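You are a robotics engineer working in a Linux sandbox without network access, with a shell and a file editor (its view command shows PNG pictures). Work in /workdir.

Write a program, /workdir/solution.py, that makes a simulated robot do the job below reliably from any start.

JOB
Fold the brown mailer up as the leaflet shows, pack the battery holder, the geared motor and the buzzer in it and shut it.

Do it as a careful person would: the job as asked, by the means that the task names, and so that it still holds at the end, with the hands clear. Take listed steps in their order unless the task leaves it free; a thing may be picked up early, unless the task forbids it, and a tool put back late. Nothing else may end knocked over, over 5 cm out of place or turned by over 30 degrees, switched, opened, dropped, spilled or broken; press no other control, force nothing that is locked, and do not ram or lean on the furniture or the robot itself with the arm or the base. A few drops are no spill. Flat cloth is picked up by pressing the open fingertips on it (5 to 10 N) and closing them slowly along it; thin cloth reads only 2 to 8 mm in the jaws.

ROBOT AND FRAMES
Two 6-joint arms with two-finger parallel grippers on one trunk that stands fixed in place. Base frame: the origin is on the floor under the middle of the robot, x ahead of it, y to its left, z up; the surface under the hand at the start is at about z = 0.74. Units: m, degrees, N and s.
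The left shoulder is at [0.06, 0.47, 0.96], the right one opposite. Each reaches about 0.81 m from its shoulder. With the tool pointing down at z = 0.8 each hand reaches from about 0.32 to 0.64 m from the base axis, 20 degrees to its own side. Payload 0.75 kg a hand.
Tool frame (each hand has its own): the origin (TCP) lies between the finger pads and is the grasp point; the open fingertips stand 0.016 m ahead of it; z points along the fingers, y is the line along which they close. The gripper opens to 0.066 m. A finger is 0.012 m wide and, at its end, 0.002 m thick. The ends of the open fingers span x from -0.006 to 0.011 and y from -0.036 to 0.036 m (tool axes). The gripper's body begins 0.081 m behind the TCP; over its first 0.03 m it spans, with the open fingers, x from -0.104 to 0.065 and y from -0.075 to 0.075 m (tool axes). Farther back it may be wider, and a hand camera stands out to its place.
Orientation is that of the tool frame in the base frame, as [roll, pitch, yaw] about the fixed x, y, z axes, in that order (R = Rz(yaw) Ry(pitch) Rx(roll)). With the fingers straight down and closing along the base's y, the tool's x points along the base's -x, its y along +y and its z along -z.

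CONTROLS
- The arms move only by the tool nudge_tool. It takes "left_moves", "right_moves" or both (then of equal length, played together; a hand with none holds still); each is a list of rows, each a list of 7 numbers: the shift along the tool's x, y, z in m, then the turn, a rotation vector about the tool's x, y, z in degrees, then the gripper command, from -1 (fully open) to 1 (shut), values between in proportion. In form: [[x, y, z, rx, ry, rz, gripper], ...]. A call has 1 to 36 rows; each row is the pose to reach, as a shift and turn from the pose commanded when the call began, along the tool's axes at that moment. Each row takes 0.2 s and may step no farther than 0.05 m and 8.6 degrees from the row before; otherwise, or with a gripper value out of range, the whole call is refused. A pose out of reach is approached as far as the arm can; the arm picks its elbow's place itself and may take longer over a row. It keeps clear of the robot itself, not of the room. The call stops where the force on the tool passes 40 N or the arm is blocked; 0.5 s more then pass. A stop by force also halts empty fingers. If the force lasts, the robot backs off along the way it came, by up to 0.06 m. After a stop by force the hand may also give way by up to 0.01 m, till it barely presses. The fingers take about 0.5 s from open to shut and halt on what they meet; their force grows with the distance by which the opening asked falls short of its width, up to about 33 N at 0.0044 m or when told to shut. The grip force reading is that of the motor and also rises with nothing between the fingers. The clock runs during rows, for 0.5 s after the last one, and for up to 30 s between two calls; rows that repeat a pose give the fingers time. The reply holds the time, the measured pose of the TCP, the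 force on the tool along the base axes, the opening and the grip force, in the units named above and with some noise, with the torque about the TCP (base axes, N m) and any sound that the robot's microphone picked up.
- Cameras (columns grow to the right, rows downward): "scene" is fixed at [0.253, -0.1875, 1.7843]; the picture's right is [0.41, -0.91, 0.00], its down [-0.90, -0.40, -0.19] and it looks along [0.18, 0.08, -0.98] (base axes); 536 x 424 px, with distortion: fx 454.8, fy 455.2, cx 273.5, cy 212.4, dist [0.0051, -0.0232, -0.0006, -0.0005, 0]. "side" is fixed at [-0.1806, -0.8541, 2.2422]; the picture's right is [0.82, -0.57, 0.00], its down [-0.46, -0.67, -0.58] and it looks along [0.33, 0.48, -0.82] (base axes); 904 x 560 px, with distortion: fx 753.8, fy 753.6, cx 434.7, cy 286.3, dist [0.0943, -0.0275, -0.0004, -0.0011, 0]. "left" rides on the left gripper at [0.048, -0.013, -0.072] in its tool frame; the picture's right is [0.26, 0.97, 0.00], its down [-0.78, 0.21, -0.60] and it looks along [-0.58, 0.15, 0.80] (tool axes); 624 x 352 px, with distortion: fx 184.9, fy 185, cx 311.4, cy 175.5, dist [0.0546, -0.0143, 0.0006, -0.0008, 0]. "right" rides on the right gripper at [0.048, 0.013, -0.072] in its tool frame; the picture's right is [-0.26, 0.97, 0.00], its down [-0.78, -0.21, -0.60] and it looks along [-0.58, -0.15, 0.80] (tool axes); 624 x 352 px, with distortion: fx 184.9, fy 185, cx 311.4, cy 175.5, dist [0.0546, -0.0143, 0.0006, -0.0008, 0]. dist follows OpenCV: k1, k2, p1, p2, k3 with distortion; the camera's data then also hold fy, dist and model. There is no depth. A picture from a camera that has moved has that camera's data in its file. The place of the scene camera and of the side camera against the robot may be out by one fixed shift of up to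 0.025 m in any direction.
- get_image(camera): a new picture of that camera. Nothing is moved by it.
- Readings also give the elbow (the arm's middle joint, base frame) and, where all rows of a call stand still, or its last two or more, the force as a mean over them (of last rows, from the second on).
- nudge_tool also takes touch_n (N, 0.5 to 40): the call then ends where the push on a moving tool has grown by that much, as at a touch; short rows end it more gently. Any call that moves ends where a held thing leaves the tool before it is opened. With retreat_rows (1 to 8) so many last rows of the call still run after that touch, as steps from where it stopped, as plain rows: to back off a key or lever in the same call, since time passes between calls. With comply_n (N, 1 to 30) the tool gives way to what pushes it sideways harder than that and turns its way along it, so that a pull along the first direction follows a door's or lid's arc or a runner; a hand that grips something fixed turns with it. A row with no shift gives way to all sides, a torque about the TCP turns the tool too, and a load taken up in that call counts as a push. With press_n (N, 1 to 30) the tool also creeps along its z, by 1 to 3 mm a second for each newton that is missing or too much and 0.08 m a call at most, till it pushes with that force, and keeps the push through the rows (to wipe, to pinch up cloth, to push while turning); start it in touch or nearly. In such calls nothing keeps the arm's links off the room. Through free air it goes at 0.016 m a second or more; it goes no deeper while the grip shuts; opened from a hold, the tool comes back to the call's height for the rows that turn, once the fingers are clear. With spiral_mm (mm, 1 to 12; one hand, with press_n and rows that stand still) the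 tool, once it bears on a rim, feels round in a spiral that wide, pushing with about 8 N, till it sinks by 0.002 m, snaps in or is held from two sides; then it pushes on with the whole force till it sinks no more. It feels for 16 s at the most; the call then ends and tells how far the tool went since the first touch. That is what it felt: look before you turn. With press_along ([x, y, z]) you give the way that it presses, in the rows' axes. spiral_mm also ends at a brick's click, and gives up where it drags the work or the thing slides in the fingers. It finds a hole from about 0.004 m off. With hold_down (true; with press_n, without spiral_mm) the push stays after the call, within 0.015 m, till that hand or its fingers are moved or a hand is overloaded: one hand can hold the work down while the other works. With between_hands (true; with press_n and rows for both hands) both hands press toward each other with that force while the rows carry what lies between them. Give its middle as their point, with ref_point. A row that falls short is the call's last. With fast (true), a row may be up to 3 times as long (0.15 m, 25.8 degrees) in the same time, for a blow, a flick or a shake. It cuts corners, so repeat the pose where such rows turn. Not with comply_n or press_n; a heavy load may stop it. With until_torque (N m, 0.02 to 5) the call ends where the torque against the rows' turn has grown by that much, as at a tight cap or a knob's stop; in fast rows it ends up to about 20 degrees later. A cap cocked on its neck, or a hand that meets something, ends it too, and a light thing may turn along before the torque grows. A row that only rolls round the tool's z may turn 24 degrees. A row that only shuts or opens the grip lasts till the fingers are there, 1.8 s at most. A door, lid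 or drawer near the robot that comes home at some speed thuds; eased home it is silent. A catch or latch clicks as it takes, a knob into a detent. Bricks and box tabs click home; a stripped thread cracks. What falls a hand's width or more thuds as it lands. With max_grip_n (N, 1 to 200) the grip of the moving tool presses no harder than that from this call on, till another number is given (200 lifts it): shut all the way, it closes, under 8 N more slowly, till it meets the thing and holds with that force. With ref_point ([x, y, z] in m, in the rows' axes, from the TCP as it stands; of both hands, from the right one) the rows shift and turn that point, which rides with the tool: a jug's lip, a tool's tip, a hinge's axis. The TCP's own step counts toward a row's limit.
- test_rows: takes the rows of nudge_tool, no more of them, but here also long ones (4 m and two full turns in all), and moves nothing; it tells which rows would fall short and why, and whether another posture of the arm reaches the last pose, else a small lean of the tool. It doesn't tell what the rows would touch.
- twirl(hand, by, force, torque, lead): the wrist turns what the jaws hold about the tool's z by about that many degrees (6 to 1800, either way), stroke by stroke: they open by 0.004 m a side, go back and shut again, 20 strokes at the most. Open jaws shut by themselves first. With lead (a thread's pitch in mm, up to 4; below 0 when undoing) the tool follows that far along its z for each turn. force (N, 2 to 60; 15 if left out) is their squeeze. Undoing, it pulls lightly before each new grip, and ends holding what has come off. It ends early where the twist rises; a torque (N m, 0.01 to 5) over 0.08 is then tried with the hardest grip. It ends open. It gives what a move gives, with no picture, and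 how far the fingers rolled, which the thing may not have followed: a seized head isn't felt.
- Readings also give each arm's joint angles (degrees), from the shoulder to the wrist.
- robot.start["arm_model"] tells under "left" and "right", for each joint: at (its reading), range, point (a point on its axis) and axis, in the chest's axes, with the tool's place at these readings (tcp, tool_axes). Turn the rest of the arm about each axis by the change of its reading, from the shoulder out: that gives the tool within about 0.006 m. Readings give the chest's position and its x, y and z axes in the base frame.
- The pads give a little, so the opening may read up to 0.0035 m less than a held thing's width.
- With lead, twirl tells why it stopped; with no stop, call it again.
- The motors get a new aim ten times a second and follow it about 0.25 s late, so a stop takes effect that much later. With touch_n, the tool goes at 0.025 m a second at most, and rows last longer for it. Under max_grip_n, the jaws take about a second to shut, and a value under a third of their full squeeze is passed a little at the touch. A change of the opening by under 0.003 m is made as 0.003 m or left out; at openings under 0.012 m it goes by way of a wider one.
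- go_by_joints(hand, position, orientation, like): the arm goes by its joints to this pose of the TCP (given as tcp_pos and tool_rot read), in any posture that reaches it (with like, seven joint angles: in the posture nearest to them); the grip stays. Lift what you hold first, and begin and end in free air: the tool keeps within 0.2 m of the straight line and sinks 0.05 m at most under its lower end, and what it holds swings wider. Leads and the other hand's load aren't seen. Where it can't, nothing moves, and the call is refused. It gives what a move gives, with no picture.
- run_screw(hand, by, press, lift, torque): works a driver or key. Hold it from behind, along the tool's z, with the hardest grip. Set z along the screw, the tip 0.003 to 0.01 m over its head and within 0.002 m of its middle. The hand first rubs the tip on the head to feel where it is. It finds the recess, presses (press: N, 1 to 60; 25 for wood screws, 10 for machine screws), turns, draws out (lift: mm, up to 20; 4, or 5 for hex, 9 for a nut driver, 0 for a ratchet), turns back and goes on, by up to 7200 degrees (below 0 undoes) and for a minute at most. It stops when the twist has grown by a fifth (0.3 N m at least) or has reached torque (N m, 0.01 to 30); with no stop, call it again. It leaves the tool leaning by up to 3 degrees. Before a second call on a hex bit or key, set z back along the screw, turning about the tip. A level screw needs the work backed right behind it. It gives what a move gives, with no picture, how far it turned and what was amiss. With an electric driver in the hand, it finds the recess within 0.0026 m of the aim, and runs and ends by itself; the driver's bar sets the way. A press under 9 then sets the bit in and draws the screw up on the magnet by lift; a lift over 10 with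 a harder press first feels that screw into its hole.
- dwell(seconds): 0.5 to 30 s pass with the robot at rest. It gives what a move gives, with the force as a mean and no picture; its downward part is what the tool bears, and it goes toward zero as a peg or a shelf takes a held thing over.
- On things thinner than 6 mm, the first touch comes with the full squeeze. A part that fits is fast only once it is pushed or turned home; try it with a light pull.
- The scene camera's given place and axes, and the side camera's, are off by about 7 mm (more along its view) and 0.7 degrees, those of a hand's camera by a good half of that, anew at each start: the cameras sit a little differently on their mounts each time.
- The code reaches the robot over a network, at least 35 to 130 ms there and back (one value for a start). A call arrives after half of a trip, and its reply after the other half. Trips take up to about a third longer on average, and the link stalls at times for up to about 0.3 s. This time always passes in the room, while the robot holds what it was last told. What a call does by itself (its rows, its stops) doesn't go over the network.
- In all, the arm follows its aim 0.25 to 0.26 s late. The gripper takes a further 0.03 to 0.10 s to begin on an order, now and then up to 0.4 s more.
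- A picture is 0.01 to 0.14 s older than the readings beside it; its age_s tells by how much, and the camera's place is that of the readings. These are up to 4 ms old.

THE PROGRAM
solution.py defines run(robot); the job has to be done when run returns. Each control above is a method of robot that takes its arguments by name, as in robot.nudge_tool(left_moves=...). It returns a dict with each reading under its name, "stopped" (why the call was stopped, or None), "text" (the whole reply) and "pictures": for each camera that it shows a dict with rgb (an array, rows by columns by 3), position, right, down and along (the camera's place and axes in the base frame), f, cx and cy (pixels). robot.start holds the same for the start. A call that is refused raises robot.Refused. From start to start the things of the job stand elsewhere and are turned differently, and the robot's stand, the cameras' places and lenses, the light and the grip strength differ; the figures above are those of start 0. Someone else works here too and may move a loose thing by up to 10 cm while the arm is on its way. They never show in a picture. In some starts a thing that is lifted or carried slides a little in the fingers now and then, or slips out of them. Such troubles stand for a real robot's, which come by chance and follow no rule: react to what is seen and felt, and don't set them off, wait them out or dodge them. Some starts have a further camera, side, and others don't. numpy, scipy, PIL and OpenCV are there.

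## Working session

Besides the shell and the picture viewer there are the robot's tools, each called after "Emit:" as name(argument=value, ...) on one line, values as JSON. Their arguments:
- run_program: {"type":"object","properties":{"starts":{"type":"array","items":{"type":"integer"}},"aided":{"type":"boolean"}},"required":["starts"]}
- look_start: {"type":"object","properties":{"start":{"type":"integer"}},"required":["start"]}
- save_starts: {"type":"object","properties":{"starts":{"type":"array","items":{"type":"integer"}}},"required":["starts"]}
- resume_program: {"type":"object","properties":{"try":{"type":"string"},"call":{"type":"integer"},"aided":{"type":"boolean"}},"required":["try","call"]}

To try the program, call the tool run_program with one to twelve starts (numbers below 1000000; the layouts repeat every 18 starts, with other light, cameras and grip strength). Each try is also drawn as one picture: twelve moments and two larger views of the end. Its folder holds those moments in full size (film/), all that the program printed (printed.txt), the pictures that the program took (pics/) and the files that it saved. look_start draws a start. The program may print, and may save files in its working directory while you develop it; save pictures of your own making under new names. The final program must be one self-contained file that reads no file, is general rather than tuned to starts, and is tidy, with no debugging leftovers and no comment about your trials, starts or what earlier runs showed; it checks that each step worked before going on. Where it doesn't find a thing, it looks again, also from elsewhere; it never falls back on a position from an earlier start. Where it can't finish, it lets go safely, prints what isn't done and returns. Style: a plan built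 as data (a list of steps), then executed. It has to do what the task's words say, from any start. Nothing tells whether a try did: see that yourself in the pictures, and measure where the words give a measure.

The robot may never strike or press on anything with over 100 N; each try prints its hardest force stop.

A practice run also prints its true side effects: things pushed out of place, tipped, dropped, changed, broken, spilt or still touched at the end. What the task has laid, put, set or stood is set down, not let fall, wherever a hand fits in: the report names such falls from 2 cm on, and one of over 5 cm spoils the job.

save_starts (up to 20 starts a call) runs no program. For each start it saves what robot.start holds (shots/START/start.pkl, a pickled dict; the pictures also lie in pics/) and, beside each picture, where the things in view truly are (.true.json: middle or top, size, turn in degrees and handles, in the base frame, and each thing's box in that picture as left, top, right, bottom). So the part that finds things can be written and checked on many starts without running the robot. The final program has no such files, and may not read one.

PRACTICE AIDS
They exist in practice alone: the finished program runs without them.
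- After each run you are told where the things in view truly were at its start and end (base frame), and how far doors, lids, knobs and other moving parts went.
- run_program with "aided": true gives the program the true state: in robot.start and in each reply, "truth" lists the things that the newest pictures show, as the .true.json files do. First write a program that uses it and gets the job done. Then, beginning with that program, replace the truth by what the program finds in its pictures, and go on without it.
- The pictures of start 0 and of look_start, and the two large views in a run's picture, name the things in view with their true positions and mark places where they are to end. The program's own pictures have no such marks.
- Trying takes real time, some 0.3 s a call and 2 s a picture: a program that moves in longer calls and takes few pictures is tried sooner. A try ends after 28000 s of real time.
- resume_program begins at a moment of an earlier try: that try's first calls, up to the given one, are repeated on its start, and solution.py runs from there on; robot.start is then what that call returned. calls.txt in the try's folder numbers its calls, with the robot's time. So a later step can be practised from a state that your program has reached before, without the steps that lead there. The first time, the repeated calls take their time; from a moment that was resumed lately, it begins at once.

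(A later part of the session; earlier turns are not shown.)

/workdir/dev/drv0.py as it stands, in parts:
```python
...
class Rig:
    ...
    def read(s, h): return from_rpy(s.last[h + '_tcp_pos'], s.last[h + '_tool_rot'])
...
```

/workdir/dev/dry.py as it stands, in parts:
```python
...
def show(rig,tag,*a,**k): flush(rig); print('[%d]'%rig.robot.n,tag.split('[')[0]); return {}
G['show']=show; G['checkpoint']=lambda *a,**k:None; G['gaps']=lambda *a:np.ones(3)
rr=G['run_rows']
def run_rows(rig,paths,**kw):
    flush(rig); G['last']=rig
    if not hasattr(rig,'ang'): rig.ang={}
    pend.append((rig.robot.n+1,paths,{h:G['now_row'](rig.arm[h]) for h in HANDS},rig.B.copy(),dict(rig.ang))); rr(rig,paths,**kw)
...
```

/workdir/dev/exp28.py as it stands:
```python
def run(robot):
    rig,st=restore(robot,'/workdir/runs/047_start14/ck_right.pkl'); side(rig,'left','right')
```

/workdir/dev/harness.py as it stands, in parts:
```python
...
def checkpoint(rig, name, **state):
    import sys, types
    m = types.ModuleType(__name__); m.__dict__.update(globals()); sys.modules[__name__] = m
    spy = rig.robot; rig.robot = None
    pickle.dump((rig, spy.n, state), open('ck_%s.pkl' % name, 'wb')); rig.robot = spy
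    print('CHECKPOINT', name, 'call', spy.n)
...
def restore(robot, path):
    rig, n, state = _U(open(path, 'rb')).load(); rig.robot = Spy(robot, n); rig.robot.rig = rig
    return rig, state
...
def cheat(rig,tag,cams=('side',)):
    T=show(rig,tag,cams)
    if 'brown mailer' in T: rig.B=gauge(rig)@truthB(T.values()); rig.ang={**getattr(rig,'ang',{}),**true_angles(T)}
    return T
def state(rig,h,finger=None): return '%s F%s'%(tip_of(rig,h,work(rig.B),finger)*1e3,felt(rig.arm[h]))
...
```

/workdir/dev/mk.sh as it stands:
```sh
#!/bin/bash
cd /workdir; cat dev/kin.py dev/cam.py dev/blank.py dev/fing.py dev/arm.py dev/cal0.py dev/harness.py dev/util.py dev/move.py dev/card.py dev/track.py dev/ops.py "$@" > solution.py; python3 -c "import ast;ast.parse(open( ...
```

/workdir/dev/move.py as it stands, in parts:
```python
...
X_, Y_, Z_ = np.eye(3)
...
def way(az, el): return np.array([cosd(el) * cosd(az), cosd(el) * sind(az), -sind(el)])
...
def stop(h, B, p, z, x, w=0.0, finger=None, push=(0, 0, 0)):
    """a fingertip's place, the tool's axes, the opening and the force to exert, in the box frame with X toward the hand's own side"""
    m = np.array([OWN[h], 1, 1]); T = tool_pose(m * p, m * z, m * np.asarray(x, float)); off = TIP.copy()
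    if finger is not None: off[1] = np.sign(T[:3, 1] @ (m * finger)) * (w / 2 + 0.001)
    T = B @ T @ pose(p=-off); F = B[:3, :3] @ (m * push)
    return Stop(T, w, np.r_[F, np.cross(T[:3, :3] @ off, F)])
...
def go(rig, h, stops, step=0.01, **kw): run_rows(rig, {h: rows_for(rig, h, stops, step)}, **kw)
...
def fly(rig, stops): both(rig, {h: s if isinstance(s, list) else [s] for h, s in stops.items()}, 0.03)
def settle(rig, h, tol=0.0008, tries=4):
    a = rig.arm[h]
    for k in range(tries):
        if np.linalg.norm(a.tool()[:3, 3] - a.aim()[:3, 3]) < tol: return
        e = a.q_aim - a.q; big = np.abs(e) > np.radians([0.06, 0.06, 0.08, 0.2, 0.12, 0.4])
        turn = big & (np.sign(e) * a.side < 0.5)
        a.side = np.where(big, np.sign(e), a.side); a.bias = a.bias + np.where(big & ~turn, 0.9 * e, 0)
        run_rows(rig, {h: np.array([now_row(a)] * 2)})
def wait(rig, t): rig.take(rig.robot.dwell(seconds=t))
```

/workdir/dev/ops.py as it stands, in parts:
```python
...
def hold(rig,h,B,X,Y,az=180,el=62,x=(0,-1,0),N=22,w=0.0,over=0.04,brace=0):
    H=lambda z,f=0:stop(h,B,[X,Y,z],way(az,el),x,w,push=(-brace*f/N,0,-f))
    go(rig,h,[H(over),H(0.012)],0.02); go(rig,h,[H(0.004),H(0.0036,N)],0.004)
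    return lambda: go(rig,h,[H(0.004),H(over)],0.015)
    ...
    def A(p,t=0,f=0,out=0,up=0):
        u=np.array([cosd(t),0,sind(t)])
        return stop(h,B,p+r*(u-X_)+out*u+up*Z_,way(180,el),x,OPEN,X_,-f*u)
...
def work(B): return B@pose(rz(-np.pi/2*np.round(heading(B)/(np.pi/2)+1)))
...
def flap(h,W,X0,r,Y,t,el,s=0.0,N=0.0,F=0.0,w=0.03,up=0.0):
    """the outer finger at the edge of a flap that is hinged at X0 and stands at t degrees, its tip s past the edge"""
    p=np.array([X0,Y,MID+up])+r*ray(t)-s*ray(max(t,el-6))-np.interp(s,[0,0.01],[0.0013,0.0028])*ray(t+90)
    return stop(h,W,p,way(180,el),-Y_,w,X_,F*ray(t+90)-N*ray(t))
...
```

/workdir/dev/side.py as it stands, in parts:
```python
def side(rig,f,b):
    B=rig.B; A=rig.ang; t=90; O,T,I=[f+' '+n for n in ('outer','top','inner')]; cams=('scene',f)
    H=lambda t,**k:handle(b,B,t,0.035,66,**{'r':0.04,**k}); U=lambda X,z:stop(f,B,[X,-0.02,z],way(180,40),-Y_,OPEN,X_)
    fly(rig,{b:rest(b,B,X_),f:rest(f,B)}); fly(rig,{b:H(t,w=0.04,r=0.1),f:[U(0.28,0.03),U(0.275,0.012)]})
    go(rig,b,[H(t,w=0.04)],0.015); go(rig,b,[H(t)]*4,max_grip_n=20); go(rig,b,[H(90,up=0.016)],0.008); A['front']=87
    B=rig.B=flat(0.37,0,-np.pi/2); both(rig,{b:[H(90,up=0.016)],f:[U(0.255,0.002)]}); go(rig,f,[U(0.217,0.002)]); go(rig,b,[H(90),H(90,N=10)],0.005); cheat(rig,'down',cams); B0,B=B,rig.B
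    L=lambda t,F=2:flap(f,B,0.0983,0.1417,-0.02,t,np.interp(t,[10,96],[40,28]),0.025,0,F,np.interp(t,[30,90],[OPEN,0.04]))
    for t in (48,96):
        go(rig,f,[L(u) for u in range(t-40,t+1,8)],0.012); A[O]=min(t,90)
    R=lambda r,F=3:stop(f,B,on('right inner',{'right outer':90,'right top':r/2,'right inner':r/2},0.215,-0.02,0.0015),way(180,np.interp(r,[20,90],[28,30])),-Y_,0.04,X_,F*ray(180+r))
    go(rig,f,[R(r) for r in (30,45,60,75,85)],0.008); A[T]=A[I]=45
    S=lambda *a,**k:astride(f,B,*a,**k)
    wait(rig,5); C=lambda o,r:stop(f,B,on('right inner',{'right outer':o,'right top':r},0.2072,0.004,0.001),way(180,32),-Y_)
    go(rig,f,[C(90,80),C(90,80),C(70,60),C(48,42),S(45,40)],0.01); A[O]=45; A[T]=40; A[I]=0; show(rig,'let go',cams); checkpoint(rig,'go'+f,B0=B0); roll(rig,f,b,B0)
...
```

View /tmp/a.png

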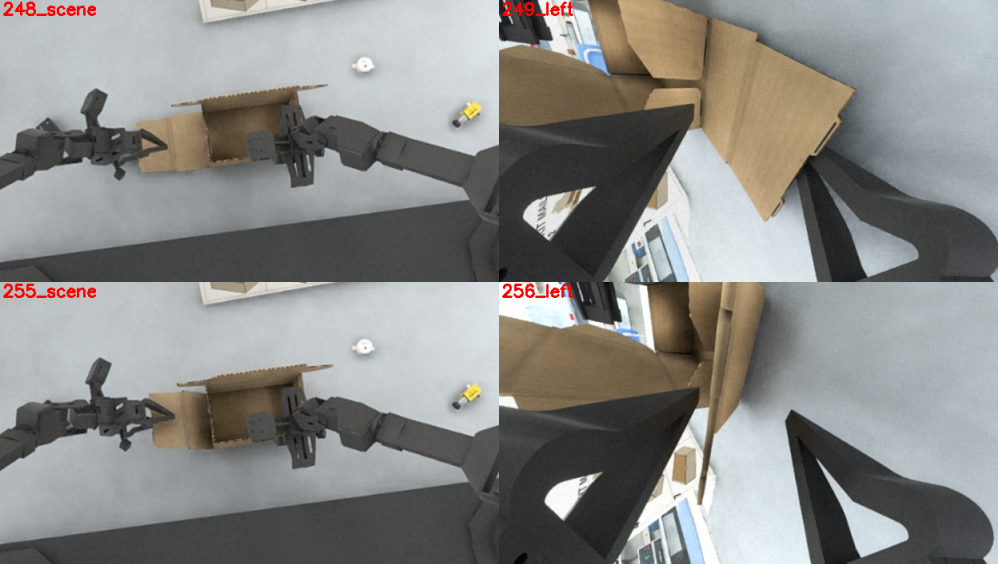

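```bash
cd /workdir; python3 - <<'E'
s=open('dev/side.py').read()
s=s.replace("A[O]=min(t,90)","A[O]=min(t,90); show(rig,'%d '%t+state(rig,f,X_),(f,))").replace("    go(rig,f,[R(r) for r in (30,45,60,75,85)],0.008); A[T]=A[I]=45","    for rr in ((30,45),(60,),(75,85)): go(rig,f,[R(r) for r in rr],0.008); A[T]=A[I]=rr[-1]/2; show(rig,'R%d '%rr[-1]+state(rig,f,X_),(f,))\n    return")
open('/tmp/side.py','w').write(s)
E
dev/mk.sh /tmp/side.py dev/exp28.py
```

```text
(no output)
```

Emit:
resume_program(try="047_start14", call=239, aided=true)

```text
start 14: the program ran to its end; ended at 599 s after 20 calls; force stops 0; side effects: homework box front is still touched; homework box left inner is still touched; picture: runs/049_start14/film.png
truly, at the start (base frame, m): brown mailer middle [0.309, -0.025, 0.741], turned -104.0 degrees; battery holder middle [0.396, 0.338, 0.749], turned 33.0 degrees; brown mailer inside top [0.313, -0.026, 0.743], turned -104.0 degrees; geared motor middle [0.352, -0.459, 0.749], turned 122.0 degrees; buzzer middle [0.489, -0.262, 0.748], turned 80.0 degrees; brown mailer left outer wall middle [0.341, 0.104, 0.741], turned to -0.0 degrees (shut 90.0, open 0.0); brown mailer left back ear middle [0.428, 0.071, 0.741], turned to 0.0 degrees (shut 90.0, open 0.0); brown mailer left wall top middle [0.35, 0.14, 0.741], turned to 0.0 degrees (shut 90.0, open 0.0); brown mailer left front ear middle [0.25, 0.115, 0.741], turned to -0.0 degrees (shut 90.0, open 0.0); brown mailer right back ear middle [0.368, -0.165, 0.741], turned to 0.0 degrees (shut 90.0, open 0.0); brown mailer back wall middle [0.399, -0.047, 0.741], turned to -0.0 degrees (shut 90.0, open 0.0); brown mailer left inner wall middle [0.359, 0.176,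 0.741], turned to 0.0 degrees (shut 90.0, open 0.0); brown mailer right lid wing middle [0.461, -0.179, 0.741], turned to 0.0 degrees (shut 90.0, open 0.0); brown mailer right inner wall middle [0.259, -0.225, 0.741], turned to 0.0 degrees (shut 90.0, open 0.0); brown mailer front wall middle [0.219, -0.002, 0.741], turned to 0.0 degrees (shut 90.0, open 0.0); brown mailer right wall top middle [0.268, -0.189, 0.741], turned to 0.0 degrees (shut 90.0, open 0.0)
truly, at the end (base frame, m): brown mailer middle [0.387, -0.028, 0.741], turned -98.0 degrees; battery holder middle [0.421, 0.413, 0.749], turned 35.0 degrees; brown mailer inside top [0.391, -0.028, 0.743], turned -98.0 degrees; geared motor middle [0.352, -0.459, 0.749], turned 122.0 degrees; buzzer middle [0.489, -0.262, 0.748], turned 80.0 degrees; brown mailer left inner wall middle [0.402, 0.079, 0.848], turned to -24.2 degrees (shut 90.0, open 0.0); brown mailer front wall middle [0.329, -0.019, 0.775], turned to 91.0 degrees (shut 90.0, open 0.0); brown mailer left wall top middle [0.401, 0.068, 0.813], turned to 4.1 degrees (shut 90.0, open 0.0); brown mailer right front ear middle [0.341, -0.117, 0.774], turned to 89.6 degrees (shut 90.0, open 0.0); brown mailer left outer wall middle [0.401, 0.069, 0.776], turned to 90.9 degrees (shut 90.0, open 0.0); brown mailer left front ear middle [0.367, 0.063, 0.774], turned to 107.1 degrees (shut 90.0, open 0.0); brown mailer left lid wing middle [0.458, 0.075, 0.867], turned to -4.0 degrees (shut 90.0, open 0.0); brown mailer right inner wall middle [0.373, -0.118, 0.777], turned to 98.5 degrees (shut 90.0, open 0.0); brown mailer right wall top middle [0.373, -0.122, 0.81], turned to 80.9 degrees (shut 90.0, open 0.0); brown mailer right outer wall middle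 [0.372, -0.125, 0.776], turned to 89.7 degrees (shut 90.0, open 0.0); brown mailer left back ear middle [0.434, 0.053, 0.775], turned to 107.4 degrees (shut 90.0, open 0.0)
truly, parts that move: brown mailer left outer wall turns from 90 (shut) to 0 (open) degrees: -0 at the start, -0 to 90.9 on the way, 90.9 at the end; brown mailer left back ear turns from 90 (shut) to 0 (open) degrees: 0 at the start, 0 to 107.4 on the way, 107.4 at the end; brown mailer left wall top turns from 90 (shut) to 0 (open) degrees: 0 at the start, -13.3 to 7.5 on the way, 4.1 at the end; brown mailer left front ear turns from 90 (shut) to 0 (open) degrees: -0 at the start, -0 to 107.1 on the way, 107.1 at the end; brown mailer right back ear turns from 90 (shut) to 0 (open) degrees: 0 at the start, 0 to 89.5 on the way, 89.5 at the end; brown mailer back wall turns from 90 (shut) to 0 (open) degrees: -0 at the start, -0 to 88.1 on the way, 88.1 at the end; brown mailer left inner wall turns from 90 (shut) to 0 (open) degrees: 0 at the start, -33.3 to 6.7 on the way, -24.2 at the end; brown mailer right lid wing turns from 90 (shut) to 0 (open) degrees: 0 at the start, 0 to 1.4 on the way, 1.4 at the end
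[249] down: M[0.373, -0.001, 0.742] -89.0 t0 F=89.4 LBE=91.6 LFE=93.3 LIW=2.0 LOW=5.0 LWT=2.4 RBE=89.5 RFE=89.5 RIW=98.5 ROW=89.6 RWT=80.9
[251] 48 [176.6 -20.4  86.9] F[-1.1  1.4  4.1]: M[0.373, -0.001, 0.741] -89.0 t0 F=89.4 LFE=93.3 LIW=6.7 LLW=0.2 LOW=42.9 LWT=7.5 RBE=89.5 RFE=89.5 RIW=98.5 ROW=89.6 RWT=80.9
[253] 96 [112.    6.4 111.3] F[ -5.3 -12.6   6.4]: M[0.385, -0.014, 0.749] -97.0 t4 F=90.8 LBE=91.6 LFE=93.3 LIW=-13.9 LLW=-2.4 LOW=79.0 LWT=-11.8 RFE=89.5 RIW=98.5 ROW=89.7 RWT=80.9
[255] R45 [89.3  0.2 99.2] F[ -2.3 -12.9   4.3]: M[0.385, -0.015, 0.754] -96.0 t7 F=91.1 LBE=91.6 LFE=93.3 LIW=-33.3 LLW=-2.6 LOW=84.5 LWT=-13.0 RFE=89.5 RIW=98.5 ROW=89.7 RWT=80.9
[257] R60 [77.9 -1.  91.7] F[ -1.7 -11.6   2.6]: M[0.385, -0.019, 0.748] -96.0 t4 F=91.1 LBE=101.7 LFE=101.3 LIW=-25.7 LLW=-5.1 LOW=90.7 LWT=2.5 RFE=89.6 RIW=98.5 ROW=89.7 RWT=80.9
[259] R85 [74.6  5.2 77.3] F[  1.6 -18.1  -5. ]: M[0.387, -0.028, 0.741] -98.0 t0 F=91.0 LBE=107.3 LFE=107.0 LIW=-24.1 LLW=-4.0 LOW=90.9 LWT=4.1 RFE=89.6 RIW=98.5 ROW=89.7 RWT=80.9
```

```bash
cd /workdir
cat >> dev/ops.py <<'E'
def pry(h,W,t,w,N=0.0,up=0.0):
    """the inner fingertip on the lid beside the tuck's crease, the outer one at the tuck's edge"""
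    return stop(h,W,[0.238,0,0.003+up],way(180,88.3+t),-Y_,0.064,-X_,-N*Z_)._replace(width=w)
E
cat > dev/exp29.py <<'E'
def run(robot):
    rig,st=restore(robot,'/workdir/runs/032_start14/ck_R.pkl'); f='right'; b='left'; W=work(rig.B); P=lambda *a,**k:pry(b,W,*a,**k); cams=('scene',b)
    fly(rig,{b:[P(0,OPEN,up=0.05),P(0,OPEN,up=0.012)]}); go(rig,b,[P(0,OPEN,up=0.004)],0.004); settle(rig,b,0.0005,3)
    go(rig,b,[P(0,OPEN),P(0,OPEN,20)],0.003); print(state(rig,b,X_),state(rig,b,-X_))
    go(rig,b,[P(0,0,20)]*2,max_grip_n=13); show(rig,'shut %.4f '%rig.arm[b].width+state(rig,b,X_),cams[1:])
    for t in (12,34):
        go(rig,b,[P(t,0,16)],0.004); rig.ang['tuck']=t; show(rig,'%d %.4f '%(t,rig.arm[b].width)+state(rig,b,-X_),cams[1:])
    go(rig,b,[P(12,0,16),P(12,OPEN,10),P(12,OPEN),P(12,OPEN,up=0.03)],0.01,max_grip_n=13); rig.ang['tuck']=10; cheat(rig,'pried',cams)
    if rig.ang['tuck']<4: return
    up=hold(rig,f,W,0.015,0,el=58); cheat(rig,'held'); W=work(rig.B)
    U=lambda h,X,Y,z:stop(h,W,[X,Y,z],way(180,40),-Y_,OPEN,X_)
    go(rig,b,[U(b,0.335,0,0.025),U(b,0.312,0,0.002)],0.02,max_grip_n=200); settle(rig,b,0.001,2); go(rig,b,[U(b,0.286,0,0.002)])
    L=lambda t,F=1.7:flap(b,W,0.059,0.244,0,t,np.interp(t,[0,30,110],[40,26,20]),np.interp(t,[30,70],[0.019,0.03]),0,F,OPEN)
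    for t in (30,70,110):
        go(rig,b,[L(u) for u in range(max(t-32,6),t+1,8)],0.015); rig.ang['back']=t-8; show(rig,'%d '%t+state(rig,b,X_),('side',))
    wait(rig,8); go(rig,b,[L(u,0) for u in range(102,39,-10)],0.025); rig.ang['back']=54; up(); cheat(rig,'free',('side','scene'))
    checkpoint(rig,'bk1')
E
dev/mk.sh dev/exp29.py; python3 dev/dry.py | grep -v '^\['
```

```text
   66  l.fin+:tuck -4@0.4
   70  l.fin+:tuck -3@1.0
   71  l.fin+:tuck -5@0.1
   72  l.fin+:tuck -5@0.5
   73  l.fin+:tuck -6@0.5
   75  l.fin+:tuck -4@0.2
```

```bash
cd /workdir; ls; ls dev; wc -l dev/*.py
```

```text
dev
pics
runs
shots
solution.py
start0
all.py
arm.py
blank.py
cal0.py
cam.py
card.py
clear.py
drv0.py
dry.py
exp1.py
exp10.py
exp11.py
exp12.py
exp13.py
exp14.py
exp15.py
exp16.py
exp17.py
exp18.py
exp19.py
exp2.py
exp20.py
exp21.py
exp22.py
exp23.py
exp24.py
exp25.py
exp26.py
exp27.py
exp28.py
exp29.py
exp3.py
exp4.py
exp5.py
exp6.py
exp7.py
exp8.py
exp9.py
fing.py
fiterr.py
harness.py
kin.py
lay.py
lg.py
mk.sh
mont.py
move.py
ops.py
ops0.py
ortho.py
regall.py
side.py
stiff.py
track.py
tt.py
util.py
v.py
z.py
     6 dev/all.py
   109 dev/arm.py
    62 dev/blank.py
    40 dev/cal0.py
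    22 dev/cam.py
    30 dev/card.py
    34 dev/clear.py
    40 dev/drv0.py
    56 dev/dry.py
    32 dev/exp1.py
    16 dev/exp10.py
    30 dev/exp11.py
    22 dev/exp12.py
    25 dev/exp13.py
    15 dev/exp14.py
    12 dev/exp15.py
    19 dev/exp16.py
    26 dev/exp17.py
    12 dev/exp18.py
     7 dev/exp19.py
    30 dev/exp2.py
    15 dev/exp20.py
    25 dev/exp21.py
     9 dev/exp22.py
    19 dev/exp23.py
    11 dev/exp24.py
    15 dev/exp25.py
    25 dev/exp26.py
     6 dev/exp27.py
     2 dev/exp28.py
    17 dev/exp29.py
    22 dev/exp3.py
    23 dev/exp4.py
    26 dev/exp5.py
    21 dev/exp6.py
    17 dev/exp7.py
    14 dev/exp8.py
    15 dev/exp9.py
    29 dev/fing.py
    38 dev/fiterr.py
    68 dev/harness.py
    51 dev/kin.py
    16 dev/lay.py
    14 dev/lg.py
    14 dev/mont.py
    88 dev/move.py
    93 dev/ops.py
    70 dev/ops0.py
    31 dev/ortho.py
    17 dev/regall.py
    23 dev/side.py
    27 dev/stiff.py
    90 dev/track.py
    23 dev/tt.py
     7 dev/util.py
    18 dev/v.py
    10 dev/z.py
  1654 total
```

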